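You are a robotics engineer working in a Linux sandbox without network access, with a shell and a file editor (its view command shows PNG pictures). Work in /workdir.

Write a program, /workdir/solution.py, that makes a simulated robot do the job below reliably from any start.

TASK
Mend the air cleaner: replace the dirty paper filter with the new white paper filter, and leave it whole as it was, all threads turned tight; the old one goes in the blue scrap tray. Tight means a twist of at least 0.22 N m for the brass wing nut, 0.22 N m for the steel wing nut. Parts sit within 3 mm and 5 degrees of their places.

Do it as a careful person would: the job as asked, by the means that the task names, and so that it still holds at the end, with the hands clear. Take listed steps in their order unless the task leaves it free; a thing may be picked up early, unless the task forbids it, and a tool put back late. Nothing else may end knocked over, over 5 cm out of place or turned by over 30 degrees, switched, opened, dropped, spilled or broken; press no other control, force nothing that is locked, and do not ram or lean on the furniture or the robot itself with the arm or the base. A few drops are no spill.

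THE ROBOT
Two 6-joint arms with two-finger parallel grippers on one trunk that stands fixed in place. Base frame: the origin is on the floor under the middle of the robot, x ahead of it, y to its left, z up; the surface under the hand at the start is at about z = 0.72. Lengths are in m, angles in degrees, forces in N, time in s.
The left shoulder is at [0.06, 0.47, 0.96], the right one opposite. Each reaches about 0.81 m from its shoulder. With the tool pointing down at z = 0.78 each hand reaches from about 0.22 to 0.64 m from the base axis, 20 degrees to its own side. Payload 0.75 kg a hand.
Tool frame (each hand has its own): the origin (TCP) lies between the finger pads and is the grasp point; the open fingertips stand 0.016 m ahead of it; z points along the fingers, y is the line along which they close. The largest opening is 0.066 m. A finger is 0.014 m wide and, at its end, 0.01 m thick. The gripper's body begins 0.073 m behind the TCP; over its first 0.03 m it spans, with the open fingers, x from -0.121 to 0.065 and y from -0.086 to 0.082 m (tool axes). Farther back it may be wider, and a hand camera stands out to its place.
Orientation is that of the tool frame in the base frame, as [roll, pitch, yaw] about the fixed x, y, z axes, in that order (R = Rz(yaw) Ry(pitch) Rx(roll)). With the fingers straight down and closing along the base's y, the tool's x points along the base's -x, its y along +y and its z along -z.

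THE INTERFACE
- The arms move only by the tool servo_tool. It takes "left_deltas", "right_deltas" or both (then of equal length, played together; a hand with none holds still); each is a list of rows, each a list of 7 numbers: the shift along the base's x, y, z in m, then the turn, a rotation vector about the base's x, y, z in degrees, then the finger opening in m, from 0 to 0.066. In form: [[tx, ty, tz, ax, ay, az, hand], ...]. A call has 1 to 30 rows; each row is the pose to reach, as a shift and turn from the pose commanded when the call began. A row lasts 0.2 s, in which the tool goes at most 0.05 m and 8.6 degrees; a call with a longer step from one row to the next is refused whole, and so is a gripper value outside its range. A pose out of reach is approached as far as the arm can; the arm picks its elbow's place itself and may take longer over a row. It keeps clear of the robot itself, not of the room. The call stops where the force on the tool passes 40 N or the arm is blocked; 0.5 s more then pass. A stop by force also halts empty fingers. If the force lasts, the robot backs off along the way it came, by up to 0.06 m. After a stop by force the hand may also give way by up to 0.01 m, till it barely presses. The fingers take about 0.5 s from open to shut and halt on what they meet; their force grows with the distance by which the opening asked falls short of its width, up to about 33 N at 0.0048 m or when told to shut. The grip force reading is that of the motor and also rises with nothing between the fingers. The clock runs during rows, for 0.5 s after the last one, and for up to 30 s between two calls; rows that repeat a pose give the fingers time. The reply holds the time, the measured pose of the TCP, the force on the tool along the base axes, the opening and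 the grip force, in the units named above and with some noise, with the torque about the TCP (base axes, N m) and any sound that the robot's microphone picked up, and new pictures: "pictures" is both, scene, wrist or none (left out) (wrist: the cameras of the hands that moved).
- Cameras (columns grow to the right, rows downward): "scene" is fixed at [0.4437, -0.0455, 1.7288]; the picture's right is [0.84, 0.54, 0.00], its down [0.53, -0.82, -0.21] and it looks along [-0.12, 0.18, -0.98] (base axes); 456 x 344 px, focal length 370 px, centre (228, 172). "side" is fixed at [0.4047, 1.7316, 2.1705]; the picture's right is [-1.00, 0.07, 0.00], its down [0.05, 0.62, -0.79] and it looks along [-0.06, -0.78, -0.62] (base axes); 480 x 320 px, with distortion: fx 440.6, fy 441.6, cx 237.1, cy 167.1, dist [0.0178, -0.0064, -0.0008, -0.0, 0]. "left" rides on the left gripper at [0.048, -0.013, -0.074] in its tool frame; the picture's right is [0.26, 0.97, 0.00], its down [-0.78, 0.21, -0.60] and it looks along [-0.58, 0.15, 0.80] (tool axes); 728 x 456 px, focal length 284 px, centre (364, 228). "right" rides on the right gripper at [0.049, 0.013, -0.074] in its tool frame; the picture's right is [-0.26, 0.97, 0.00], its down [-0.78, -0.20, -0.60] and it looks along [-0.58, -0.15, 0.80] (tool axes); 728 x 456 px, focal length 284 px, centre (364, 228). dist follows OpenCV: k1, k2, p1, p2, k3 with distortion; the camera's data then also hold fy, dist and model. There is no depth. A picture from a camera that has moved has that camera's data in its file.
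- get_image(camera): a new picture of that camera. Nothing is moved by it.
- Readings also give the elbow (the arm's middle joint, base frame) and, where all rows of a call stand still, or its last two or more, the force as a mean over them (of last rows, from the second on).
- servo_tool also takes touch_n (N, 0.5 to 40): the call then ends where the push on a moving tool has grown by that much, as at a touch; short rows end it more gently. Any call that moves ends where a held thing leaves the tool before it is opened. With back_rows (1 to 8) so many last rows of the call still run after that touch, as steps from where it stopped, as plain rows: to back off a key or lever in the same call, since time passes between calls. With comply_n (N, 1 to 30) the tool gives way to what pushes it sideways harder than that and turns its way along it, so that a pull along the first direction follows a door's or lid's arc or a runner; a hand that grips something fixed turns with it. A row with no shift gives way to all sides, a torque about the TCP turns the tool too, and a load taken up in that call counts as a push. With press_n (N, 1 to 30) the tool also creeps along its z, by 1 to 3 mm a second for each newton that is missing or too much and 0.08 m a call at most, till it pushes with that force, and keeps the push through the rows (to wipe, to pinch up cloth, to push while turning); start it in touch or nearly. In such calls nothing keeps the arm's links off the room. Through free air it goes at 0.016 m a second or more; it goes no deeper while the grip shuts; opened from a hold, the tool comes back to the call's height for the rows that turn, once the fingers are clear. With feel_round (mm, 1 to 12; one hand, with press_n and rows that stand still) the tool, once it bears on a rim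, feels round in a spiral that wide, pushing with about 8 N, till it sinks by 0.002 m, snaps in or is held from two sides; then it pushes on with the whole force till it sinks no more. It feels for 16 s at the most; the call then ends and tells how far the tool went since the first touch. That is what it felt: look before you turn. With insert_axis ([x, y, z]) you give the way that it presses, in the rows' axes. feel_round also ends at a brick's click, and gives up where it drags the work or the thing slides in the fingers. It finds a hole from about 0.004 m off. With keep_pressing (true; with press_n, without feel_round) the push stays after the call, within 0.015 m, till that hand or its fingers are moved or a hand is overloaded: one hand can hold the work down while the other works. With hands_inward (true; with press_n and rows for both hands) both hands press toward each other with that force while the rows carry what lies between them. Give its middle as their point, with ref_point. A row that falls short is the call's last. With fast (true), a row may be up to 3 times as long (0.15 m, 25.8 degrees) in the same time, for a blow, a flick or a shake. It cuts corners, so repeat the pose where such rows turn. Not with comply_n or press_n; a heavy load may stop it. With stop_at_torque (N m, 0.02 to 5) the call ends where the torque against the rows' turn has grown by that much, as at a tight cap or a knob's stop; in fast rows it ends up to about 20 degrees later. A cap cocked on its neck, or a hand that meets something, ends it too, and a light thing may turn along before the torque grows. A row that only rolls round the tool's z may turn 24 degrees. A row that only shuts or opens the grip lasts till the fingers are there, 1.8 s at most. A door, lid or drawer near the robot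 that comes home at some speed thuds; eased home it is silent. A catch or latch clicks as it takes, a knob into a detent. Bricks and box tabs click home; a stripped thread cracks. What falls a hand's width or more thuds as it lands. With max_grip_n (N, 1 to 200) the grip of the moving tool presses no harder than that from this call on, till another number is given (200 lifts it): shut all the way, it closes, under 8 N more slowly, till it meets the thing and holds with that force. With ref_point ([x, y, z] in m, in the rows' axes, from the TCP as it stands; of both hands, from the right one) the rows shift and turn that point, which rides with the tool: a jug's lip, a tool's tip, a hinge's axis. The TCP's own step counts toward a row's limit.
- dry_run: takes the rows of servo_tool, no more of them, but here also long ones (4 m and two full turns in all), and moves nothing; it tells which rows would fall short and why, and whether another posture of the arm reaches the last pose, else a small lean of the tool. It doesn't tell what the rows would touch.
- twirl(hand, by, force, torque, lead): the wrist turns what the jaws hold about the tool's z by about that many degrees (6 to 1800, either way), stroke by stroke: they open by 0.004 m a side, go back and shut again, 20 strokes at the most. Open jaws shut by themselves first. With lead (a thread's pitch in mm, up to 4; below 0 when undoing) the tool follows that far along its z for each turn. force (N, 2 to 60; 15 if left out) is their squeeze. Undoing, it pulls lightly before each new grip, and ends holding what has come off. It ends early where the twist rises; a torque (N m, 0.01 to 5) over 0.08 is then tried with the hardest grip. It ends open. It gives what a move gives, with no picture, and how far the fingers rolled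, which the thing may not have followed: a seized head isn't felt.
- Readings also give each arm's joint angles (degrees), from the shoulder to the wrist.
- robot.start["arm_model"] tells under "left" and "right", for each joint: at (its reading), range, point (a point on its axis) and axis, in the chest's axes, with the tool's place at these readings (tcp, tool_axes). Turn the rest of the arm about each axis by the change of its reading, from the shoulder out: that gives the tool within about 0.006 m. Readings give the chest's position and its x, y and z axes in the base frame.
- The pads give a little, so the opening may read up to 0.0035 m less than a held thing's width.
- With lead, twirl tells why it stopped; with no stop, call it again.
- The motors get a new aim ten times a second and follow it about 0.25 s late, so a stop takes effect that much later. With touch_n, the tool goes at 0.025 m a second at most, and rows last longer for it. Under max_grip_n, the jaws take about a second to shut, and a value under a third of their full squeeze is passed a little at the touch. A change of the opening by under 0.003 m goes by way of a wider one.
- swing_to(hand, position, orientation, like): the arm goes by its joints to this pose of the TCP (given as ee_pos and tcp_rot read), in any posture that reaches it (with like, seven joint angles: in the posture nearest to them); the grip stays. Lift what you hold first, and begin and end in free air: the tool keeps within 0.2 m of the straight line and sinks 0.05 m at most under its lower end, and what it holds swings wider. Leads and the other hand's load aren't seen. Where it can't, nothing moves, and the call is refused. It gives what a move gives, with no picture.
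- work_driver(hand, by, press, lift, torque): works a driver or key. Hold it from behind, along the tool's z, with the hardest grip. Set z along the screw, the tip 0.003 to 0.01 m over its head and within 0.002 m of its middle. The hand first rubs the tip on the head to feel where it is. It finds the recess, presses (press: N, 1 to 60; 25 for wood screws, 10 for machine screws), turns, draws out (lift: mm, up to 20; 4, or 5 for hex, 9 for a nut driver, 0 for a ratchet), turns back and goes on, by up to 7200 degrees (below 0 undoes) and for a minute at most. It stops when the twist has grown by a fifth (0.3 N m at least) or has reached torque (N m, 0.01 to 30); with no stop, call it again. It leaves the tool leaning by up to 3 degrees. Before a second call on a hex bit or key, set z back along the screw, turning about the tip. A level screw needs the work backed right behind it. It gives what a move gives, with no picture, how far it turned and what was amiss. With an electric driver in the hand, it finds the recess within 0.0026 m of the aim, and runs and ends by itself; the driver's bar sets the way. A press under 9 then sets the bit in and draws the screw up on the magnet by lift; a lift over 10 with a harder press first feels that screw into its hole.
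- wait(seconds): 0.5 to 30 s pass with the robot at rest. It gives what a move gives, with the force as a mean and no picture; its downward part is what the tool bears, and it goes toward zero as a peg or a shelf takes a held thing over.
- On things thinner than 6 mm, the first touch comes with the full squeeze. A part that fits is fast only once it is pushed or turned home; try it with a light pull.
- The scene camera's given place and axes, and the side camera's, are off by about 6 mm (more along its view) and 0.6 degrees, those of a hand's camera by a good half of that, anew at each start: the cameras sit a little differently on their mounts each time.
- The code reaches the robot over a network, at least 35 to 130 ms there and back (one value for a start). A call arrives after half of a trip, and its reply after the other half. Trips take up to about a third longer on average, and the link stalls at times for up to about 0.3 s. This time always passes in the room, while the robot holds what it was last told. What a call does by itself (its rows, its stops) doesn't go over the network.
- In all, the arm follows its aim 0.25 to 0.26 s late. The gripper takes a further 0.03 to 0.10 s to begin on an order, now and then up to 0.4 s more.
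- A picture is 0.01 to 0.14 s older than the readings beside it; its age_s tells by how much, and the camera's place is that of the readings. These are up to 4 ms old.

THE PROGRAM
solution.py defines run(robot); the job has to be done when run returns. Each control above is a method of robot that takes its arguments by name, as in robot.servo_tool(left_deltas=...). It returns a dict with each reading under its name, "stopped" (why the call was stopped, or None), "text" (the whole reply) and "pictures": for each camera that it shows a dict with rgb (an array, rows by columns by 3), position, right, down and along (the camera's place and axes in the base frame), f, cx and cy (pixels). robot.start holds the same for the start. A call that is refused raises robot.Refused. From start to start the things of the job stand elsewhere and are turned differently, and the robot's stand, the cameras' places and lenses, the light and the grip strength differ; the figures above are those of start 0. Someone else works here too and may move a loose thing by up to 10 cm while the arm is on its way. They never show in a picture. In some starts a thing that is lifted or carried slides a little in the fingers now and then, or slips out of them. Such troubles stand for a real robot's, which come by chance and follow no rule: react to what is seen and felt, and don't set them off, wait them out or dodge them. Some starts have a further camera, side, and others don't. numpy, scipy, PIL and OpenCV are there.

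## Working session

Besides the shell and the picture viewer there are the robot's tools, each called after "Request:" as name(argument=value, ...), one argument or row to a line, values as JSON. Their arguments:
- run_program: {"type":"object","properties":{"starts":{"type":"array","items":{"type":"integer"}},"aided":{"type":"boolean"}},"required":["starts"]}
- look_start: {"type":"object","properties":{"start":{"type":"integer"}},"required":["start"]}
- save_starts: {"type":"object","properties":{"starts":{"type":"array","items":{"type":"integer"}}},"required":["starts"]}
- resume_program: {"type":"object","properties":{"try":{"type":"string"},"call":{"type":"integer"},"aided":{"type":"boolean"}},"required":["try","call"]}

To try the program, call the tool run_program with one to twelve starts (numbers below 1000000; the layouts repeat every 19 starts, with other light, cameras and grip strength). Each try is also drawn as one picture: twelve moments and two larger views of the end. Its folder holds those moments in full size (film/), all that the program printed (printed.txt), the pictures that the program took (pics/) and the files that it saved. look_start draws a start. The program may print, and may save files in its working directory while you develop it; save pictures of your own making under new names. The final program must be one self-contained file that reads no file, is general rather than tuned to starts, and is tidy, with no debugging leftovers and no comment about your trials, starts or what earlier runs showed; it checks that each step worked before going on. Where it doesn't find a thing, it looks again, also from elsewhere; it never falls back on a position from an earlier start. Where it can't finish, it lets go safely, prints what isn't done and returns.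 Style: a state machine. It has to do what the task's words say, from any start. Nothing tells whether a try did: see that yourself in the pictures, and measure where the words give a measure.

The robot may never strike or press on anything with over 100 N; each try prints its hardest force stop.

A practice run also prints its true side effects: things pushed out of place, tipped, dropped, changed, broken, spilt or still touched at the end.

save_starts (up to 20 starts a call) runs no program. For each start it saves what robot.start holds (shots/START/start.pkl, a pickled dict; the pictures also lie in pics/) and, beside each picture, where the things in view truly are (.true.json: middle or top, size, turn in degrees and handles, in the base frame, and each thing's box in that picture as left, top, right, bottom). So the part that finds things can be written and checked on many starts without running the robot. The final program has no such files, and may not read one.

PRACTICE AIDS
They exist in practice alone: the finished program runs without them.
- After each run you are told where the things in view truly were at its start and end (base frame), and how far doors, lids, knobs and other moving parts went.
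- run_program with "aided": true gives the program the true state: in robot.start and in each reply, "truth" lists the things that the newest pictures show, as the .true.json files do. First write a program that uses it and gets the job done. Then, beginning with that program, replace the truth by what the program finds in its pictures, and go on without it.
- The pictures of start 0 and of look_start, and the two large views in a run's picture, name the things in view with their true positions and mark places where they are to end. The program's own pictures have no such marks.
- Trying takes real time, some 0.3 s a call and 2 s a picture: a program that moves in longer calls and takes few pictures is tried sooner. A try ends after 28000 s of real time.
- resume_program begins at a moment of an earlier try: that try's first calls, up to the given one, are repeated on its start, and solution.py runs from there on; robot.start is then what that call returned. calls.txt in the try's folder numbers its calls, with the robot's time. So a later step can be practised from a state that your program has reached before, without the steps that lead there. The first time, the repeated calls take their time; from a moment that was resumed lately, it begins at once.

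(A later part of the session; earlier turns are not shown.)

```bash
cd /workdir && cat src/f_arm.py src/g_eye.py
```

```text
# ---------------------------------------------------------------- arms

WAIST, SHOULDER, ELBOW, FOREARM, WRIST, ROLL = range(6)
WIDE = 0.066
FINGERS_DOWN = np.diag([-1.0, 1.0, -1.0])
STRETCH = 0.59  # the farthest that a wrist is taken from its shoulder in free moves
USUAL_LAG = np.array([[-0.17, -2.2, -0.9, -0.13, -0.33, -0.25], [0.14, -0.1, 0.0, 0.13, 0.22, 0.22]])
LAG_SPREAD = np.array([0.4, 1.3, 0.8, 0.5, 0.6, 0.5])


class Trouble(Exception):
    """A step did not do what it should."""


class Link:
    """The robot, with its newest readings."""

    def __init__(self, robot):
        self.robot = robot
        self.readings = dict(robot.start)

    def call(self, name, **arguments):
        try:
            reply = getattr(self.robot, name)(**arguments)
        except self.robot.Refused as refusal:
            raise Trouble(f"the robot refused {name}: {refusal}") from refusal
        self.readings.update(reply)
        return reply


class Chain:
    """An arm's six joints. Angles are in degrees, and a rising roll turns a nut tight."""

    def __init__(self, start, side):
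        model = start["arm_model"][side]
        points = np.array([*model["point"], model["tcp"]]) + start["chest position"]
        self.shoulder = points[1]
        self.upper, self.fore, self.hand = np.linalg.norm(points[[3, 5, 7]] - points[[1, 3, 5]], axis=1)
        crank = model["at"][3] - angle_between(points[3] - points[1], points[5] - points[3])
        self.low, self.high = np.array(model["range"])[[0, 1, 3, 4, 5, 6]].T + [0, crank, -crank, 0, 0, 0]

    def forward(self, angles):
        upper = about_z(angles[WAIST]) @ about_y(angles[SHOULDER])
        fore = upper @ about_y(angles[ELBOW])
        hand = fore @ about_z(angles[FOREARM]) @ about_y(angles[WRIST]) @ about_z(angles[ROLL])
        return Pose(self.shoulder + (self.upper * upper + self.fore * fore + self.hand * hand)[:, 2], hand)

    def inverse(self, pose):
        wrist = self.wrist(pose)
        elbow = np.arccos(np.clip((wrist @ wrist - self.upper ** 2 - self.fore ** 2) / (2 * self.upper * self.fore),
                                  -1, 1))
        shoulder = angle_between(wrist, UP) - bearing([self.upper + self.fore * np.cos(elbow),
                                                       self.fore * np.sin(elbow)])
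        hand = (about_z(bearing(wrist)) @ about_y(shoulder + np.degrees(elbow))).T @ pose.rot
        return np.array([bearing(wrist), shoulder, np.degrees(elbow), bearing(hand[:, 2]),
                         angle_between(hand[:, 2], UP), bearing([-hand[2, 0], hand[2, 1]])])

    def wrist(self, pose):
        return pose.pos - self.hand * pose.axis - self.shoulder

    def azimuth(self, point):
        return bearing(point - self.shoulder)

    def reaches(self, pose, stretch=STRETCH, spare=4):
        if not 0.2 < np.linalg.norm(self.wrist(pose)) <= stretch:
            return False
        angles = self.inverse(pose)
        return bool(np.all((angles > self.low + spare) & (angles < self.high - spare)))

    def eased(self, pose, stretch=STRETCH):
        """The pose, leant just enough to bring the wrist within reach."""
        hinge = np.radians(unit(np.cross(pose.axis, pose.pos - self.shoulder)))
        for lean in np.arange(0, 60, 0.5):
            leant = Pose(pose.pos, turn(hinge * lean) @ pose.rot)
            if np.linalg.norm(self.wrist(leant)) <= stretch:
                return leant
        return pose


class Arm:
    """One arm. Each joint trails its command by an amount that depends on the way it is going: `lag` holds that
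    for both ways and is learnt from the readings. `sag` is the hand's tilt that the readings don't show.
    After a call that ended early the arm is `adrift`: its command is known only roughly."""

    def __init__(self, link, side):
        self.link, self.side = link, side
        self.chain = Chain(link.robot.start, side)
        self.lag = USUAL_LAG.copy()
        self.way = np.ones(6, int)
        self.sag = np.zeros(3)
        self.command = self.meant = self.angles
        self.opening = WIDE
        self.adrift = True

    def read(self, name):
        return self.link.readings[f"{self.side}_{name}"]

    @property
    def angles(self):
        rot = Rotation.from_euler("xyz", self.read("tcp_rot"), degrees=True).as_matrix()
        return self.chain.inverse(Pose(self.read("ee_pos"), rot))

    @property
    def pose(self):
        return self.pose_at(self.angles)

    @property
    def twist(self):
        """The torque with which the hand turns clockwise."""
        return float(-self.pose.axis @ self.read("moment"))

    def sagged(self, pose, share=1.0):
        return Pose(pose.pos, turn(about_z(self.chain.azimuth(pose.pos)) @ self.sag * share) @ pose.rot)

    def pose_at(self, angles):
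        return self.sagged(self.chain.forward(angles))

    def level(self, seen_up):
        """Learns the sag from the direction in which an upright thing seems to stand."""
        self.sag = self.sag + about_z(-self.chain.azimuth(self.pose.pos)) @ turn_vector(tilt_onto(seen_up, UP))

    def send(self, rows, **options):
        """Plays rows. Returns whether a stop on torque ended them; any other early end is trouble."""
        reply = self.link.call("servo_tool", **{f"{self.side}_deltas": np.array(rows, float).tolist()},
                               pictures="none", **options)
        if reply["stopped"] or "as far as the arm can" in reply["text"]:
            self.meant, self.adrift = self.angles, True
            if "torque grew" not in str(reply["stopped"]):
                self.command = self.meant
                raise Trouble(f"the {self.side} arm stopped: {reply['stopped'] or 'out of reach'}")
            self.command = np.r_[self.command[:ROLL], self.meant[ROLL]]
        return bool(reply["stopped"])

    def play(self, commands, hold=1):
        commands = list(commands) + [commands[-1]] * hold
        for batch in np.array_split(commands, (len(commands) + 20) // 21):
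            first = self.chain.forward(self.command)
            aims = [self.chain.forward(command) for command in batch]
            self.send([[*(aim.pos - first.pos), *np.degrees(turn_vector(aim.rot @ first.rot.T)), self.opening]
                       for aim in aims])
            self.command = batch[-1]

    def follow(self, path, learn=True):
        """Takes the joints along a list of angles."""
        commands, asked = [self.command], np.zeros(6, bool)
        for angles in path:
            going = np.abs(angles - self.meant) > 0.02
            self.way = np.where(going, angles > self.meant, self.way).astype(int)
            self.meant = np.where(going, angles, self.meant)
            asked |= going
            commands += self.rows_between(commands[-1], np.where(going, angles + self.lag[self.way, range(6)],
                                                                 commands[-1]))
        self.play(commands[1:])
        if learn:
            self.lag[self.way, range(6)] += 0.3 * asked * (not self.adrift) * np.clip(self.meant - self.angles, -1, 1)
            self.lag = np.sort(np.clip(self.lag, USUAL_LAG - LAG_SPREAD, USUAL_LAG + LAG_SPREAD), axis=0)
            self.meant = self.angles

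    def rows_between(self, a, b):
        start, end = self.chain.forward(a), self.chain.forward(b)
        count = int(max(np.linalg.norm(end.pos - start.pos) / 0.047,
                        np.degrees(np.linalg.norm(turn_vector(end.rot @ start.rot.T))) / 8.3)) + 1
        return list(np.linspace(a, b, count + 1)[1:])

    def move(self, *goals, step=0.03, learn=True):
        """Takes the tool along straight lines through the goals."""
        path = [self.meant]
        for goal in goals:
            goal = self.chain.eased(self.sagged(goal, -1), 0.601)
            start, first, last = self.chain.forward(path[-1]), path[-1], self.chain.inverse(goal)
            if not self.chain.reaches(goal, 0.602, 1.5):
                raise Trouble(f"the {self.side} arm cannot reach {np.round(goal.pos, 3)}")
            swing = turn_vector(tilt_onto(start.axis, goal.axis))
            count = int(max(np.linalg.norm(goal.pos - start.pos) / step,
                            np.degrees(np.linalg.norm(swing)) / 5, abs(last[ROLL] - first[ROLL]) / 6.5)) + 1
            for share in np.linspace(0, 1, count + 1)[1:]:
                angles = self.chain.inverse(Pose(start.pos + (goal.pos - start.pos) * share,
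                                                 turn(swing * share) @ start.rot))
                angles[ROLL] = first[ROLL] + (last[ROLL] - first[ROLL]) * share
                path.append(angles)
        self.follow(path[1:], learn)

    def swing(self, goal):
        """Goes to a pose in free air, after which the command is known exactly."""
        self.link.call("swing_to", hand=self.side, position=goal.pos.tolist(), like=list(self.read("joint angles")),
                       orientation=Rotation.from_matrix(goal.rot).as_euler("xyz", degrees=True).tolist())
        self.command, self.meant, self.adrift = self.chain.inverse(goal), self.angles, False

    def steps_to(self, point, target):
        """The turns of shoulder, forearm and wrist that bring a point of the tool onto a target close by,
        and how far each of them moves it."""
        angles = self.angles
        here = self.pose_at(angles).at(point)
        joints = np.eye(6)[[SHOULDER, FOREARM, WRIST]]
        motions = np.array([self.pose_at(angles + 0.1 * joint).at(point) - here for joint in joints]) / 0.1
        steps = np.linalg.solve(motions.T, target - here)
        return joints * steps[:, None], np.abs(steps) * np.linalg.norm(motions, axis=1)

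    def trim(self, point, target, across, along=np.inf):
        """Brings a point of the tool onto a target; without `along`, onto the shoulder's arc through it."""
        for _ in range(10):
            steps, sizes = self.steps_to(point, target)
            wrong = sizes > [along, across, across]
            if not wrong.any():
                return
            self.meant = self.angles
            self.follow([self.meant + np.clip(wrong @ steps, -2, 2)])

    def dip(self, point, rise):
        """Raises or lowers a point of the tool a little by the shoulder alone, which cannot stray sideways."""
        self.meant = self.angles
        step = self.steps_to(point, self.pose.at(point) + UP * rise)[0][0]
        self.follow([self.meant + step * share for share in (0.33, 0.67, 1)], learn=False)

    def slide(self, goal, step, push=8.0):
        """Goes straight to a pose above or below, step by step. Returns False if the tool meets something on the way.
        The push at which it gives up includes the joints' friction, which is higher on the way up."""
        start = self.pose_at(self.meant).pos
        way = unit(goal.pos - start)
        push += 7 * (way[2] > 0)
        for pos in np.linspace(start, goal.pos, int(np.linalg.norm(goal.pos - start) / step) + 2)[1:]:
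            before = self.pose.pos
            self.move(Pose(pos, goal.rot), learn=False)
            force, slowed = -way[2] * self.read("contact_force")[2], (self.pose.pos - before) @ way < 0.5 * step
            if force > (push if slowed else push + 5) or (pos - self.pose.pos) @ way > 0.02:
                return False
        return True

    def relax(self):
        """Stops pushing, wherever the tool is."""
        self.meant = self.angles
        self.play(self.rows_between(self.command, self.meant + self.lag.mean(0)), hold=0)

    def grip(self, opening, force=200.0):
        self.opening = opening
        self.send([[0, 0, 0, 0, 0, 0, opening]] * 2, max_grip_n=force)
        return self.read("width")

    def spin(self, rows, shift=np.zeros(3), **options):
        """Plays rows of (roll, share of the shift, opening). Returns whether a stop on torque ended them."""
        aim = self.chain.forward(self.command)
        roll, share, self.opening = rows[-1]
        if self.send([[*(shift * share), *(aim.axis * roll), opening] for roll, share, opening in rows], **options):
            return True
        self.command = self.chain.inverse(aim.shifted(shift * share)) + np.eye(6)[ROLL] * roll
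        self.meant = self.angles
        return False


PAD = np.array([0, 0, 0.008])  # where the finger pads bear, in the tool's frame


def grasp_pose(point, heading, lean, spin=0.0, axis=UP):
    """The tool with its pads at a point of a part whose axis is given. For an upright part the camera looks toward
    the heading, and a positive lean brings the camera over the point."""
    rot = tilt_onto(UP, axis) @ about_z(heading) @ about_y(lean) @ about_z(spin) @ FINGERS_DOWN
    return Pose(point - rot @ PAD, rot)


@cache
def hand_outline(opening, snug=False):
    """Points on the outside of a hand, in the tool's frame. Its body is a cross; unless the outline is to be snug,
    the corners are filled in."""
    fingers = [(x * side, (opening / 2 + out) * flank, z)
               for x, out, z in ((0.007, 0, 0.016), (0.007, 0.01, 0.016), (0.011, 0, -0.002), (0.015, 0.02, -0.02),
                                 (0.025, 0.004, -0.03), (0.025, 0.037, -0.032), (0.025, 0.06, -0.05))
               for side in (-1, 1) for flank in (-1, 1)]
    body = grid([-0.121, -0.1, -0.08, -0.06, -0.04, -0.02, 0, 0.02, 0.04, 0.065], np.linspace(-0.086, 0.086, 9), [-0.068])
    if snug:
        body = body[np.abs(body[:, :2]).min(1) < 0.045]
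    return np.vstack([fingers, body, *(circle(0.055, z, 12)[0] for z in (-0.11, -0.16, -0.21))])


class Hand(Arm):
    """An arm with its camera, whose place on the hand is measured from where the fingers show,
    and with the part that it holds."""

    def __init__(self, link, side):
        super().__init__(link, side)
        self.outward = 1 if side == "left" else -1
        self.mount = self.pose.inverse() @ View(link.robot.start["pictures"][side]).camera
        self.calibrated = self.levelled = self.resting = False
        self.part = self.hold = None

    def look(self):
        view = View(self.link.call("get_image", camera=self.side)["pictures"][self.side])
        view.camera = self.pose @ self.mount
        if not self.calibrated and self.part is None:
            fingers = find_fingers(view, self.pose, self.read("width"))
            if fingers is not None:
                self.mount, self.calibrated = fingers.inverse() @ view.camera, True
                view.camera = self.pose @ self.mount
        view.blind = finger_mask(view, self.pose, self.read("width"))
        return view

    @property
    def held(self):
        return self.pose @ self.hold

    def grips(self, part):
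        return -0.004 < self.read("width") - part.width < 0.005

    @property
    def has_part(self):
        """Whether the fingers still hold their part; a nut that has slid down is held by its wings."""
        return self.part is not None and (self.grips(self.part) or self.part.pitch and 0.0018 < self.read("width") < 0.0042)

    def carrying(self, point, rot, axis=UP):
        """The tool's pose, turned nearly as given, in which the held part's axis goes out from a point."""
        rot = tilt_onto(rot @ self.hold.axis, axis) @ rot
        return Pose(point - rot @ self.hold.pos, rot)

    def play(self, commands, hold=1):
        super().play(commands, hold)
        if self.part and self.opening == 0 and not self.has_part:
            raise Trouble(f"the {self.part.name} has slipped out of the fingers")

    def hold_fits(self, view):
        """Fits of the held part: first as it was held, then as it may have slid and swung between the pads.
        A swing has to fit clearly better to count."""
        part, pivot = self.part, UP * self.part.pad
        for across, swing in [(0.004, 0)] + [(0.012, swing) for swing in (0, -5, 5, -11, 11, -19, 19)]:
            guess = self.held.turned(turn(self.pose.rot[:, 1] * np.radians(swing)), self.pose.at(PAD))
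            if not part.is_round:
                near = sight_shifts(view, guess.at(pivot), across / 2, across / 2, 0.002)
                guess = best_yaw(view, part.shape, guess, near)
            for pose, support in locate(view, part.shape, guess, pivot, across, 3 if part.is_round else 1.5):
                yield pose, support - 0.1 * bool(swing)

    def see_hold(self, view):
        """Measures how the part lies in the fingers."""
        pose, support = best_of(self.hold_fits(view), 0.84)
        if not self.has_part or support < 0.45:
            raise Trouble(f"the {self.part.name} is not in the fingers as it should be")
        self.hold = self.pose.inverse() @ pose

    def raised(self, pose, height):
        return self.chain.eased(pose.shifted(UP * max(height - pose.pos[2], 0)))

    def go(self, goal):
        """Goes to a pose by way of a height at which the hand and its load clear everything. Between two postures
        that differ much it hangs the hand straight down, which keeps the wrist from flipping."""
        droop = max(-(hand_outline(WIDE) @ pose.rot[2]).min() for pose in (self.pose, goal))
        height = BENCH_Z + STUD_TOP + 0.025 + max(np.linalg.norm(self.hold.pos) if self.part else 0.03, droop)
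        self.resting = False
        if self.adrift:
            self.move(self.raised(self.pose, height), learn=False)
            self.swing(self.chain.forward(self.command))
        swing = angle_between(self.pose.axis, goal.axis)
        if np.linalg.norm((goal.pos - self.pose.pos)[:2]) < 0.025 and swing < 45:
            return self.move(goal)
        way = [self.pose] if self.pose.pos[2] < height - 0.005 else []
        if swing > 60:
            way.append(grasp_pose((self.pose.pos + goal.pos) / 2, self.chain.azimuth(goal.pos), 0))
        if goal.pos[2] < height - 0.005:
            way.append(goal)
        return self.move(*(self.raised(pose, height) for pose in way), goal)

    def rest(self):
        if not self.resting:
            if self.pose.pos[2] < 1.0:
                self.move(self.raised(self.pose, 1.02))
            self.swing(Pose([0.28, 0.55 * self.outward, 1.05], FINGERS_DOWN))
            self.resting = True
```

```bash
cd /workdir && cat src/h_world.py src/i_plan.py
```

```text
# ---------------------------------------------------------------- the cleaner and the bench

TAKING_ORDER = (STEEL_NUT, COVER, SLEEVE, BRASS_NUT, OLD_FILTER)
FITTING_ORDER = (NEW_FILTER, BRASS_NUT, SLEEVE, COVER, STEEL_NUT)


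class Cleaner:
    """Where the cleaner stands, and the poses of the parts on it in its own frame."""

    def __init__(self):
        self.pose = None
        self.parts = {part: Pose(UP * part.seat) for part in reversed(TAKING_ORDER)}

    @property
    def showing(self):
        return [part for part in self.parts if COVER not in self.parts or part in (COVER, STEEL_NUT)]

    def shape(self, parts):
        return sum((part.shape.placed(self.parts[part]) for part in parts), Shape())

    @property
    def thing(self):
        """The cleaner as it looks now."""
        top = next((part for part in (COVER, OLD_FILTER, NEW_FILTER) if part in self.parts), None)
        if top is None:
            return BASE
        paints = [(radius, z + top.seat, *rest) for radius, z, *rest in top.paints] + BASE.paints[1:]
        return Thing(BASE.name, BASE.shape + self.shape(self.showing), BASE.radius, top.seat + top.height,
                     top.rings, paints, is_round=False)

    @property
    def posts(self):
        """The room that the cleaner takes, as upright cylinders: (middle, radius, low, high)."""
        sizes = [(NECK, 0, 0.062), (BASE.radius, 0.062, 0.07), (0.012, 0.07, STUD_TOP)]
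        sizes += [(part.radius, pose.pos[2], pose.pos[2] + part.height) for part, pose in self.parts.items()]
        return [(self.pose.pos, *size) for size in sizes]

    def place_of(self, part):
        return self.pose @ self.parts[part]

    def seats(self, part):
        pos = self.parts[part].pos
        return np.linalg.norm(pos[:2]) < 0.0026 and abs(pos[2] - part.seat) < 0.002 and not self.parts[part].tilted

    def find(self, view, across, tilt, least):
        """The cleaner's pose in a hand camera's picture, or None if it has less than the least support."""
        thing = self.thing
        firm, top = set(thing.shape.names) - {"wings", "foam"}, UP * thing.height
        for rings in (None, thing.rings) if tilt < 3 else (thing.rings,):
            pose, support = best_of(locate(view, thing.shape, self.pose, top, across, max(tilt, 3 * bool(rings)),
                                           firm, rings), 0.8)
            if support > least:
                view = view.behind(self.shape(self.showing), pose)
                kept, turned = (fit(view, BASE.shape, start, top, 0.0006, (0.3, 0.3, 1), (2, 2))
                                for start in (pose, best_yaw(view, BASE.shape, pose, NO_SHIFT, ["plate"], 3)))
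                return turned[0] if turned[1] > kept[1] + 0.1 else kept[0]
        return None

    def inspect(self, hand, across=0.015):
        """Measures the cleaner, its parts and the held part in a new picture. Returns the picture if it shows
        the cleaner."""
        view = hand.look()
        if hand.part:
            hand.see_hold(view.behind(self.thing.shape, self.pose))
            view = view.behind(hand.part.shape, hand.held)
        pose = self.find(view, *((across, 1.5) if hand.levelled else (0.055, 7)), 0.8 if hand.part is COVER else 0.6)
        if pose is None:
            return None
        for part in self.showing:
            if self.parts[part].tilted:
                self.see_crooked(view, pose, part, self.parts[part], (0, 5), span(0.005, 0.0015), span(0.004, 0.004))
            else:
                self.see_part(view, pose, part, self.parts[part].pos[2] + span(0.003, 0.001))
        seen = hand.pose.inverse() @ pose
        hand.level(pose.axis)
        self.pose, hand.levelled, view.camera = hand.pose @ seen, True, hand.pose @ hand.mount
        return view

    def without(self, part):
        """The shape of all that shows of the cleaner but one part."""
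        return BASE.shape + self.shape([other for other in self.showing if other is not part])

    def see_part(self, view, base, part, heights, least=0.58):
        """Measures a part that is upright on the stud, near one of some heights. Returns whether it is there."""
        view = view.behind(self.without(part), base)
        guess, pivot, slack = base @ Pose(UP * np.mean(heights)), UP * part.pad, 0.003 if part.is_round else 0.0005
        shifts = grid(span(slack, 0.0006), span(slack, 0.0006), heights - np.mean(heights)) @ base.rot.T
        if part.is_round:
            starts = likely_poses(view, part.shape, guess, shifts, 0.0012, count=5)
        else:
            starts = [best_yaw(view, part.shape, guess, shifts, step=6)]
        pose, support = best_of(fit(view, part.shape, start, pivot, (0.001, 0.001, 0.002), (0.3, 0.3, 5), (3, 2, 2))
                                for start in starts)
        seen = support > least and part.painted(view, pose, NO_SHIFT, 1)[0][0]
        if seen:
            self.parts[part] = base.inverse() @ pose
        return seen

    def see_crooked(self, view, base, part, guess, tilts, across, rises):
        """Measures a round part that may hang askew on the stud. Returns whether it is there."""
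        view, guesses = view.behind(self.without(part), base), tippings(base @ guess, part.middle, tilts)
        pose = found(tilted_fits(view, part, guesses, grid(across, across, rises)), 0.7, 0.88)
        seen = pose is not None and pose.tilted
        if seen:
            self.parts[part] = base.inverse() @ pose
        return seen

    def bears(self, hand, part):
        """Looks whether a part is on the stud, and how it sits against the rest of the cleaner."""
        self.parts[part] = Pose(UP * part.seat)
        view, heights = self.inspect(hand) or hand.look(), np.arange(part.seat, STUD_TOP, 0.0012)
        base, _ = fit(view.behind(part.shape, self.place_of(part)), self.without(part), self.pose, UP * 0.1,
                      0.003, (1.5, 1.5, 2), (3, 2, 2))
        if not (part.is_round and (self.see_part(view, base, part, heights, 0.8) or
                                   self.see_crooked(view, base, part, Pose(), (0, 10, 20, 30),
                                                    span(0.022, 0.002), heights[::6])) or
                self.see_part(view, base, part, heights)):
            del self.parts[part]
        return part in self.parts


class Bench:
    """A map of the bench: where it is bare, how high the rest may be, and which parts stand on it."""

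    CELL = 0.005
    XS, YS = np.arange(0.1, 0.85, CELL), np.arange(-0.8, 0.8, CELL)

    def __init__(self):
        self.cells = grid(self.XS, self.YS, [BENCH_Z]).reshape(len(self.XS), len(self.YS), 3)
        self.bare = self.blue = self.heights = self.room = self.tray = None
        self.standing = {}

    def draw(self, views, cleaner):
        """Makes the map from pictures."""
        bare, glare, other, self.blue = np.zeros((4, *self.cells.shape[:2]), bool)
        beside = np.abs(self.distance_to(cleaner.pos) - 0.14) < 0.03
        for view in views:
            pixels = view.project(self.cells)
            r, g, b = np.moveaxis(view.sample(pixels), -1, 0)
            seen = view.clear(pixels) & (unit(view.camera.pos - self.cells)[..., 2] > 0.55)
            wood = seen & wooden(r, g, b)
            if (known := wood & (beside | bare)).any():
                wood &= g > 0.75 * np.percentile(g[known], 60)
                bare |= wood & ~glaring(r, g, b)
                glare |= wood
                other |= seen & ~wood
            self.blue |= seen & blue(r, g, b)
        patches = cv2.connectedComponents(cv2.medianBlur((bare | glare & ~other).astype(np.uint8), 3))[1]
        self.bare = patches == np.argmax(np.bincount(patches.ravel(), minlength=2)[1:]) + 1
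        self.reckon_heights(cleaner)
        self.room = cv2.distanceTransform(np.pad(self.bare, 1).astype(np.uint8), cv2.DIST_L2, 5)[1:-1, 1:-1] * self.CELL

    def reckon_heights(self, cleaner):
        taken = (np.cumsum(self.bare, axis=0) > 0) & ~self.bare & (self.distance_to(cleaner.pos) > 0.11)
        for part, pose in self.standing.items():
            taken &= self.distance_to(pose.at(part.middle)) > part.radius + 0.03
        bulky = cv2.morphologyEx((taken & ~self.blue & (self.distance_to(cleaner.pos) > 0.16)).astype(np.uint8),
                                 cv2.MORPH_OPEN, np.ones((17, 17), np.uint8))
        plate = np.all(np.abs(cleaner.inverse().at(self.cells)[..., :2]) < [0.075, 0.055], axis=2)
        heights = np.select([bulky > 0, self.blue, taken, plate], [0.25, 0.038, 0.055, PLATE_TOP - 0.005], -0.005)
        self.heights = cv2.dilate(heights.astype(np.float32), cv2.getStructuringElement(cv2.MORPH_ELLIPSE, (5, 5)))

    def changes(self, before, after, cleaner):
        """The places, away from the cleaner and the known parts, at which two pictures of a fixed camera differ,
        the nearest to the cleaner first."""
        pixels = after.project(self.cells)
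        change = np.log((after.sample(pixels) + 20) / (after.sample(pixels, before.soft) + 20))
        differs = (np.abs(change - np.median(change, axis=(0, 1))).max(2) > 0.15) & after.clear(pixels)
        differs &= self.distance_to(cleaner) > 0.075
        for part, pose in self.standing.items():
            differs &= self.distance_to(pose.at(part.middle)) > part.radius + 0.3 * part.height + 0.01
        count, patches = cv2.connectedComponents(differs.astype(np.uint8))
        places = [self.cells[patches == patch].mean(0) for patch in range(1, count) if (patches == patch).sum() > 3]
        return sorted(places, key=lambda place: np.linalg.norm(place - cleaner))

    def shun(self, spot):
        self.room = np.minimum(self.room, self.distance_to(spot) - 0.02)

    def distance_to(self, point):
        return np.linalg.norm(self.cells[..., :2] - point[:2], axis=-1)

    def admits(self, hand, tool, part, posts=(), margin=0.02):
        """Whether a hand, open for a part, is clear of the robot's deck, the things on the bench, the dirty filter's
        place in the tray and some further posts (middle, radius, low, high), even if it is tilted by a few degrees
        more than it reads."""
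        points = tool.at(hand_outline(part.opening, margin < 0.02))
        wrist = hand.chain.wrist(tool) + hand.chain.shoulder
        if np.any((points[:, 0] < 0.165) & (points[:, 2] < 0.915)) or (wrist[0] < 0.275 and wrist[2] < 0.98):
            return False
        heights = points[:, 2] - BENCH_Z - 0.06 * np.linalg.norm((points - tool.pos)[:, :2], axis=1)
        rows, cols = np.round((points[:, :2] - [self.XS[0], self.YS[0]]) / self.CELL).astype(int).T
        if np.any(heights < self.heights[rows.clip(0, len(self.XS) - 1), cols.clip(0, len(self.YS) - 1)]):
            return False
        others = [(pose.at(other.middle), other.radius + 0.025 * pose.tilted, 0, other.height)
                  for other, pose in ({OLD_FILTER: self.tray} | self.standing).items() if other is not part]
        return not any(np.any((np.linalg.norm(points[:, :2] - middle[:2], axis=1) < radius + margin) &
                              (heights > low - 0.015) & (heights < high + 0.008))
                       for middle, radius, low, high in [*others, *posts])

    def spots(self, part, cleaner, kept_free):
        """Bare places for a part, best first: near the cleaner, with room round them, and out of the way of
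        the points that are kept free."""
        room = self.room.copy()
        for other, pose in self.standing.items():
            if other is not part:
                room = np.minimum(room, self.distance_to(pose.at(other.middle)) - other.radius - 0.02)
        for point in kept_free[kept_free[:, 2] < BENCH_Z + part.height + 0.018]:
            room = np.minimum(room, self.distance_to(point))
        spare = (room - part.radius)[::3, ::3]
        cost = self.distance_to(cleaner.pos)[::3, ::3] - 4 * np.minimum(spare, 0.05)
        good = spare > 0.014
        return self.cells[::3, ::3][good][np.argsort(cost[good])]


# ---------------------------------------------------------------- choosing a hand and its postures

STEEP = 46  # the greatest lean in which a part is taken to the cleaner or the tray


@dataclass
class Stop:
    """A place at which a hand takes or leaves a part: a spot on the bench, or the cleaner. The hand comes
    from above, or along its fingers if it is `slanting`."""
    heading: float
    spot: np.ndarray = None
    slanting: bool = False
    axis: np.ndarray = field(default_factory=UP.copy)


@dataclass
class Plan:
    """How one hand carries a part from one stop to another. The lean is that against the part's axis."""
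    hand: Hand
    lean: float
    take: Stop
    leave: Stop


class Planner:
    """Finds hands, leans, headings and spots that are within reach and clear of everything."""

    def __init__(self, hands, cleaner, bench):
        self.hands, self.cleaner, self.bench = hands, cleaner, bench
        self.failures = Counter()  # by part, hand and lean

    def at_cleaner(self, part):
        """The hands and leans in which a part can be held from its seat to above the stud, best first,
        each with its stop."""
        if part.pitch:
            postures, stretch = [(-lean, 0) for lean in (0, 2, 4, 6, 8, 10)], 0.595
        else:
            leans = (20, 46) if part is COVER else (20, 28, 35, 40)  # in between, the cover hides all of the cleaner
            postures = [(lean, 180 + twist) for lean in leans for twist in (-25, 25, -45, 45, -65, 65)]
            postures, stretch = postures + [(0, twist) for twist in (0, -30, 30, -60, 60, -90, 90)], STRETCH
        foot, stops = self.cleaner.pose.pos, {}
        places = [Pose(foot + UP * z) for z in (part.seat, STUD_TOP + (0.004 if part.pitch else 0.012))]
        if crooked := part in self.cleaner.parts and self.cleaner.parts[part].tilted:
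            places.append(self.cleaner.place_of(part))
        for lean, twist in postures:
            for hand in sorted(self.hands, key=lambda hand: np.linalg.norm(foot - hand.chain.shoulder)):
                heading = hand.chain.azimuth(foot) + twist
                tools = [grasp_pose(place.at(UP * part.pad), heading, lean, axis=place.axis) for place in places]
                if all(hand.chain.reaches(tool, stretch) and (part.pitch or self.bench.admits(hand, tool, part))
                       for tool in tools):
                    stops.setdefault((hand, lean), Stop(heading, slanting=crooked))
        return stops

    def suits(self, hand, tool, part, slanting, margin):
        """Whether a hand can come down to a pose on the bench, touching nothing and with its wrist well bent."""
        chain, way = hand.chain, -tool.axis if slanting else UP
        near = [tool.shifted(way * gap) for gap in (-0.01, 0.06)]
        posts = self.cleaner.posts if slanting else [(self.cleaner.pose.pos, BASE.radius, 0, STUD_TOP)]
        if not (all(chain.reaches(pose, 0.6 - margin) for pose in near) and
                all(self.bench.admits(hand, tool.shifted(way * gap), part, posts, margin) for gap in (0, 0.04))):
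            return False
        angles = np.array([chain.inverse(pose) for pose in near + [hand.raised(near[1], z) for z in (0.92, 1.02)]])
        return angles[:, WRIST].min() > 15 and np.abs(angles[:, [FOREARM, ROLL]]).max() < 166

    def at_bench(self, hand, lean, part, spots, margin=0.012):
        """The first of some spots at which a hand can stand a part up."""
        near = np.linalg.norm((spots - hand.chain.shoulder)[:, :2], axis=1) < 0.58 + abs(lean) / 300
        for spot in spots[near][:120]:
            for heading in self.headings(hand, lean, spot):
                if self.suits(hand, grasp_pose(spot + UP * part.pad, heading, lean), part, False, margin):
                    return Stop(heading, spot)
        return None

    @staticmethod
    def headings(hand, lean, spot):
        """Headings all round, the handiest first."""
        return hand.chain.azimuth(spot) + (155 if lean > 0 else 0) + np.array(sorted(np.arange(-180, 180, 15), key=abs))

    def at_loose(self, hand, lean, part, pose, margin, slanting):
        """The stop at which a hand can hold a part that is on the bench in some pose: with the fingers closing
        nearly level, and across a nut's wings."""
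        axis, spot = pose.axis if pose.tilted else UP, np.array([*pose.pos[:2], max(pose.pos[2] + 0.003, BENCH_Z)])
        headings = self.headings(hand, lean, spot)
        if not part.is_round:
            ends = sorted((pose.yaw, pose.yaw + 180), key=lambda end: abs(wrap(end - headings[0])))
            headings = [end + twist for twist in sorted(span(48 if slanting else 16, 8), key=abs) for end in ends]
        tools = {heading: grasp_pose(spot + axis * part.pad, heading, lean, axis=axis) for heading in headings}
        for heading in sorted(tools, key=lambda heading: round(abs(tools[heading].rot[2, 1]), 1)):
            if abs(tools[heading].rot[2, 1]) < 0.5 and self.suits(hand, tools[heading], part, slanting, margin):
                return Stop(heading, spot, slanting, axis)
        return None

    def takes(self, part):
        """The hands and leans in which a part can be taken from where it is, each with its stop. The best come first,
        unless they have failed twice."""
        stops = self.at_cleaner(part) if part in self.cleaner.parts else self.from_bench(part)
        return dict(sorted(stops.items(), key=lambda entry: self.failures[(part, *entry[0])] // 2))

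    def from_bench(self, part):
        usual = [*self.at_cleaner(part), *((hand, lean) for lean in (20, 0, 30, -20, -35) for hand in self.hands)]
        leans = (35, 25, -45, 40, -52, 50, -60, 60, -70, 70, -77) + (85, 100, -100, 115, -115, 130, -130) * (part is not COVER)
        steep = [(hand, lean) for lean in leans for hand in self.hands]
        pose, stops = self.bench.standing[part], {}
        for slanting in (True,) if pose.tilted else (False, True):
            for margin in (0.02, 0.008):
                for posture in usual + steep * slanting:
                    if posture not in stops and (stop := self.at_loose(*posture, part, pose, margin, slanting)):
                        stops[posture] = stop
            if stops:
                break
        return stops

    def to_cleaner(self, part):
        leaves = self.at_cleaner(part)
        return next((Plan(*posture, take, leaves[posture]) for posture, take in self.takes(part).items()
                     if posture in leaves), None)

    def to_bench(self, part, spots, steepest=STEEP):
        takes = self.takes(part)
        return next((Plan(hand, lean, take, leave) for margin in (0.024, 0.012) for (hand, lean), take in takes.items()
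                     if abs(lean) <= steepest and (leave := self.at_bench(hand, lean, part, spots, margin))), None)

    def to_takers(self, part, spots, takers):
        """A way to one of the spots at which one of some hands, each with its lean, can take a part on."""
        good = [any(self.at_bench(*posture, part, spot[None], 0.02) for posture in takers) for spot in spots[:100]]
        return self.to_bench(part, spots[:100][good], 90)

    def turned_round(self, part, spots):
        """A way to lay a part that has fallen over on one of the spots with its top toward the robot, as it has
        to lie to be stood up."""
        pose, takes = self.bench.standing.get(part), self.takes(part)
        for spot, taker, twist in product(spots[:240:5] if pose and pose.tilted else (), self.hands, (0, -40, 40)):
            middle, swing = pose.at(part.middle), bearing(taker.chain.shoulder - spot) + twist - bearing(pose.axis)
            laid = pose.turned(about_z(swing), middle).shifted((spot - middle) * [1, 1, 0])
            if any(self.at_loose(taker, lean, part, laid, 0.024, True) for lean in (40, 50)):
                for posture, take in takes.items():
                    if leave := self.at_loose(*posture, part, laid, 0.012, True):
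                        return Plan(*posture, take, leave)
        return None
```

```bash
cd /workdir && sed -n 1,290p src/j_job.py
```

```text
# ---------------------------------------------------------------- the job

TIGHT_TWIST = 0.45  # N m beyond the wrist's own friction
MOST_TROUBLES = MOST_DETOURS = 8  # with any one part
NO_POINTS = np.zeros((0, 3))


class State(Enum):
    SURVEY = auto()
    CHOOSE = auto()
    GRASP = auto()
    UNSCREW = auto()
    LIFT_OFF = auto()
    SET_DOWN = auto()
    PICK_UP = auto()
    PUT_ON = auto()
    TIGHTEN = auto()
    CHECK = auto()
    RECOVER = auto()
    LEAVE = auto()
    END = auto()


class Job:
    """The state machine. Each state is a method that returns the next state or raises Trouble."""

    def __init__(self, robot):
        self.link = Link(robot)
        self.hands = [Hand(self.link, side) for side in ("left", "right")]
        self.cleaner, self.bench = Cleaner(), Bench()
        self.planner = Planner(self.hands, self.cleaner, self.bench)
        self.part = self.plan = self.first_scene = None
        self.finished = set()  # the parts that are where they are to end
        self.troubles, self.detours = Counter(), Counter()
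        self.surveyed = False
        self.state = self.failed = State.SURVEY

    @property
    def hand(self):
        return self.plan.hand

    @property
    def fitting(self):
        return OLD_FILTER in self.finished

    def step(self):
        try:
            self.state = getattr(self, self.state.name.lower())()
        except Exception as trouble:
            print(f"{self.state.name}: {trouble}")
            self.troubles[self.part] += 1
            if self.plan:
                self.planner.failures[self.part, self.hand, self.plan.lean] += 1
            self.surveyed = False
            if self.state is not State.RECOVER:
                self.failed = self.state
            self.state = State.LEAVE if self.troubles[self.part] > MOST_TROUBLES else State.RECOVER

    # ------------------------------------------------------------ looking round and choosing

    def survey(self):
        """Finds the cleaner, the tray and the loose parts whose places aren't known, and maps the bench."""
        for hand in self.hands:
            hand.rest()
        self.surveyed = True
        scene = View(self.link.call("get_image", camera="scene")["pictures"]["scene"])
        if self.first_scene is None:
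            rough = found(standing_fits(scene, self.cleaner.thing, Pose([0.45, 0, BENCH_Z]), 0.42, 0.003))
            if rough is None:
                raise Trouble("the cleaner is not to be seen")
            self.cleaner.pose = Pose(rough.pos, about_z(rough.yaw))
        lost = self.forget(self.part)
        views = []
        for hand in reversed(self.hands):
            self.use(hand)
            for ahead, aside in ((-0.03, 0.14), (0.06, 0.3)):
                point = self.cleaner.pose.pos + [ahead, aside * hand.outward, 0.3]
                hand.go(hand.chain.eased(grasp_pose(point, 0, 0)))
                if ahead < 0 and lost and self.cleaner.bears(hand, lost):
                    return State.CHOOSE
                views.append(self.inspect(hand) if ahead < 0 else hand.look())
        if self.first_scene is None:
            self.first_scene = scene
            scene.camera = scene.camera.shifted((self.cleaner.pose.pos - rough.pos) * [1, 1, 0])
        scene.camera = self.first_scene.camera
        if not self.fitting:
            self.bench.tray = self.sighting([scene] + views, TRAY) or self.bench.tray
            if self.bench.tray is None:
                raise Trouble("the tray is not to be seen")
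        for part in (NEW_FILTER, *TAKING_ORDER):
            if part not in (*self.cleaner.parts, *self.bench.standing, *self.finished):
                self.bench.standing[part] = self.search(part, scene, views)
        self.bench.draw([scene] + views, self.cleaner.pose)
        return State.CHOOSE

    def forget(self, part):
        """Gives up what is known of an unfinished part's place. Returns the part if it may be on the stud."""
        if part is None or part in self.finished or self.bench.standing.pop(part, None):
            return None
        self.cleaner.parts.pop(part, None)
        return part

    def sighting(self, views, thing):
        """The pose in which a thing seems to stand anywhere on the bench, going by some pictures, or None."""
        middle = Pose([*self.cleaner.pose.pos[:2], BENCH_Z])
        pose = found(entry for view in views for entry in standing_fits(view, thing, middle, 0.45))
        return pose and Pose([*pose.pos[:2], BENCH_Z], about_z(pose.yaw))

    def search(self, part, scene, views):
        """Finds a loose part. It looks from close by wherever the bench has changed, wherever the part seems to be
        and round the cleaner, first with the nearer hand and then with the other."""
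        middle = self.cleaner.pose.pos
        points = self.bench.changes(self.first_scene, scene, middle)[:5]
        if pose := self.sighting(views + [scene], part):
            points.append(pose.pos)
        for rank in range(len(self.hands)):
            fits = (entry for point in points + [middle] for entry in self.look_over(point, rank, part))
            if pose := found(fits, 0.78 if part.is_round else 0.7, 0.86):
                return pose
        raise Trouble(f"the {part.name} is not to be seen")

    def look_over(self, point, rank, part):
        """Fits of a part round a point, as one of the hands sees it from above."""
        hand = sorted(self.hands, key=lambda hand: np.linalg.norm(point - hand.chain.shoulder))[rank]
        heading = hand.chain.azimuth(point)
        over = hand.chain.eased(grasp_pose([*point[:2], BENCH_Z] + about_z(heading) @ [-0.045, 0, 0.235], heading, 0))
        if hand.chain.reaches(over):
            self.use(hand)
            hand.go(over)
            for pose, support in loose_fits(hand.look(), part, point, 0.09):
                others = [self.cleaner.pose, *self.bench.standing.values()]
                if all(np.linalg.norm((pose.at(part.middle) - other.pos)[:2]) > part.radius for other in others):
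                    yield pose, support

    def choose(self):
        """Picks the next part, the hand for it and its way."""
        on = self.cleaner.parts
        if not self.surveyed:
            return State.SURVEY
        if self.fitting:
            self.part = next((part for part in FITTING_ORDER if part not in self.finished), None)
        else:
            self.part = next((part for part in TAKING_ORDER if part in on), OLD_FILTER)
        if self.part is None:
            return State.LEAVE
        needs_hand = self.part.is_round == (self.failed is State.CHECK)  # to be seated anew, or to be tightened
        if self.fitting and self.part in on and self.cleaner.seats(self.part) and not needs_hand:
            return State.CHECK
        for kept_free in (self.kept_free(), NO_POINTS):
            if plan := self.plan_for(self.part, kept_free) or self.plan_detour(self.part, kept_free):
                self.plan = plan
                return State.GRASP if self.part in on else State.PICK_UP
        raise Trouble(f"no hand can take the {self.part.name} to its next place")

    @property
    def tray_spots(self):
        return self.bench.tray.at(grid([0, -0.012, 0.012], [0, -0.012, 0.012], [0.004]))

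    def plan_for(self, part, kept_free):
        """The direct way for a part, if there is one."""
        if part is NEW_FILTER or self.fitting:
            return self.planner.to_cleaner(part)
        if part is OLD_FILTER:
            return self.planner.to_bench(part, self.tray_spots)
        return self.planner.to_bench(part, self.bench.spots(part, self.cleaner.pose, kept_free))

    def plan_detour(self, part, kept_free):
        """A way to a spot from which the other hand, or the same in another posture, can take a part on."""
        takers = list(self.planner.at_cleaner(part))
        if part is OLD_FILTER:
            takers = [(hand, lean) for hand in self.hands for lean in (20, 30, 0)
                      if self.planner.at_bench(hand, lean, part, self.tray_spots)]
        if self.detours[part] >= MOST_DETOURS:
            return None
        spots = self.bench.spots(part, self.cleaner.pose, kept_free)
        plan = self.planner.to_takers(part, spots, takers) or self.planner.turned_round(part, spots)
        self.detours[part] += plan is not None
        return plan

    def kept_free(self):
        """Points that will be needed for the parts that have the least choice of places."""
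        points = NO_POINTS
        for part in (OLD_FILTER, NEW_FILTER, BRASS_NUT):
            plan = part not in self.finished and part is not self.part and self.plan_for(part, points)
            for stop in (plan.take, plan.leave) if plan else ():
                spot = self.cleaner.pose.pos + UP * part.seat if stop.spot is None else stop.spot
                tool = grasp_pose(spot + UP * part.pad, stop.heading, plan.lean)
                points = np.vstack([points, tool.at(hand_outline(part.opening)), spot + circle(part.radius + 0.02, 0, 16)[0]])
        return points

    def use(self, hand):
        for other in self.hands:
            if other is not hand:
                other.rest()

    def inspect(self, hand):
        """Looks at the cleaner, and farther round its place if it isn't there."""
        view = self.cleaner.inspect(hand)
        if view is None:
            if pose := found(standing_fits(hand.look(), self.cleaner.thing, self.cleaner.pose, 0.13, 0.008)):
                self.cleaner.pose = pose
                view = self.cleaner.inspect(hand)
        if view is None:
            raise Trouble("the cleaner is not where it was")
        return view

    def see_on_cleaner(self):
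        self.inspect(self.hand)
        part, pose = self.part, self.cleaner.parts[self.part]
        if part.pitch:
            pose = Pose(UP * np.clip(pose.pos[2] - 0.001, part.seat, part.seat + part.travel), about_z(pose.yaw))
        return self.cleaner.pose @ pose

    def see_on_bench(self):
        pose = found(fits_near(self.hand.look(), self.part, self.bench.standing[self.part]))
        if pose is None:
            raise Trouble(f"the {self.part.name} is not where it was")
        self.bench.standing[self.part] = pose
        return pose

    # ------------------------------------------------------------ taking hold

    def take_hold(self, pose, see):
        """Closes in on a part, looking again on the way down, and grips it."""
        hand, part = self.hand, self.part
        self.use(hand)
        hand.opening = part.opening
        way, above = self.way_off(pose), part.height - part.pad + 0.014 if part.is_round else 0.012
        if self.plan.take.slanting:
            above += 0.015
        first = max(0.07, BENCH_Z + STUD_TOP + 0.03 - pose.at(UP * part.pad)[2]) if part in self.cleaner.parts else 0.09
        for gap in [first, above + 0.02] + [above] * 4:
            goal = hand.chain.eased(self.grasp_at(pose).shifted(way * gap), 0.595)
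            (hand.go if gap == first else hand.move)(goal)
            before, pose = pose, see()
            if np.linalg.norm(pose.pos - before.pos) > 0.025:
                raise Trouble(f"the {part.name} has been moved")
            if gap == above and np.linalg.norm(pose.pos - before.pos) < 0.004:
                break
        else:
            raise Trouble(f"the {part.name} is seen at a new place each time")
        point = pose.at(UP * part.pad)
        hand.trim(PAD, point + way * ((hand.pose.at(PAD) - point) @ way), 0.001)
        hand.slide(Pose(point - hand.pose.rot @ PAD, hand.pose.rot), 0.008)
        if (hand.pose.at(PAD) - point) @ way > 0.005:
            raise Trouble(f"the fingers do not get down beside the {part.name}")
        hand.trim(PAD, point, 0.0006, 0.002 if part.is_round else 0.0011)
        hand.grip(0, part.squeeze)
        self.correct_grip()
        hand.part, hand.hold = part, hand.pose.inverse() @ pose
        hand.hold.pos[1] = 0
        hand.relax()

    def correct_grip(self):
        """Takes a nut anew, higher or lower, where the fingers have closed on what is under it or over it."""
        hand, part = self.hand, self.part
        for _ in range(0 if part.is_round else 3):
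            if hand.grips(part):
                break
            target = hand.pose.at(PAD) + UP * np.copysign(0.0025, hand.read("width") - part.width)
            hand.grip(part.opening)
            hand.trim(PAD, target, 0.0008, 0.001)
            hand.grip(0, part.squeeze)
        if not hand.grips(part):
            raise Trouble(f"the fingers did not close on the {part.name} as they should")

    def grasp_at(self, pose):
        heading = self.plan.take.heading
        spin = wrap(pose.yaw - heading, 180) if self.part.pitch and self.part in self.cleaner.parts else 0
        return grasp_pose(pose.at(UP * self.part.pad), heading, self.plan.lean, spin, pose.axis if pose.tilted else UP)

    def way_off(self, pose):
        """The direction from which the hand comes to a part."""
        return -self.grasp_at(pose).axis if self.plan.take.slanting else UP

    def carry_on(self):
        self.hand.see_hold(self.hand.look())
        return State.PUT_ON if self.plan.leave.spot is None else State.SET_DOWN

    def grasp(self):
        """Grips the uppermost part on the cleaner."""
        self.take_hold(self.cleaner.place_of(self.part), self.see_on_cleaner)
        del self.cleaner.parts[self.part]
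        if self.part.is_round:
            return State.LIFT_OFF
        return State.TIGHTEN if self.fitting and self.failed is not State.CHECK else State.UNSCREW

    def pick_up(self):
```

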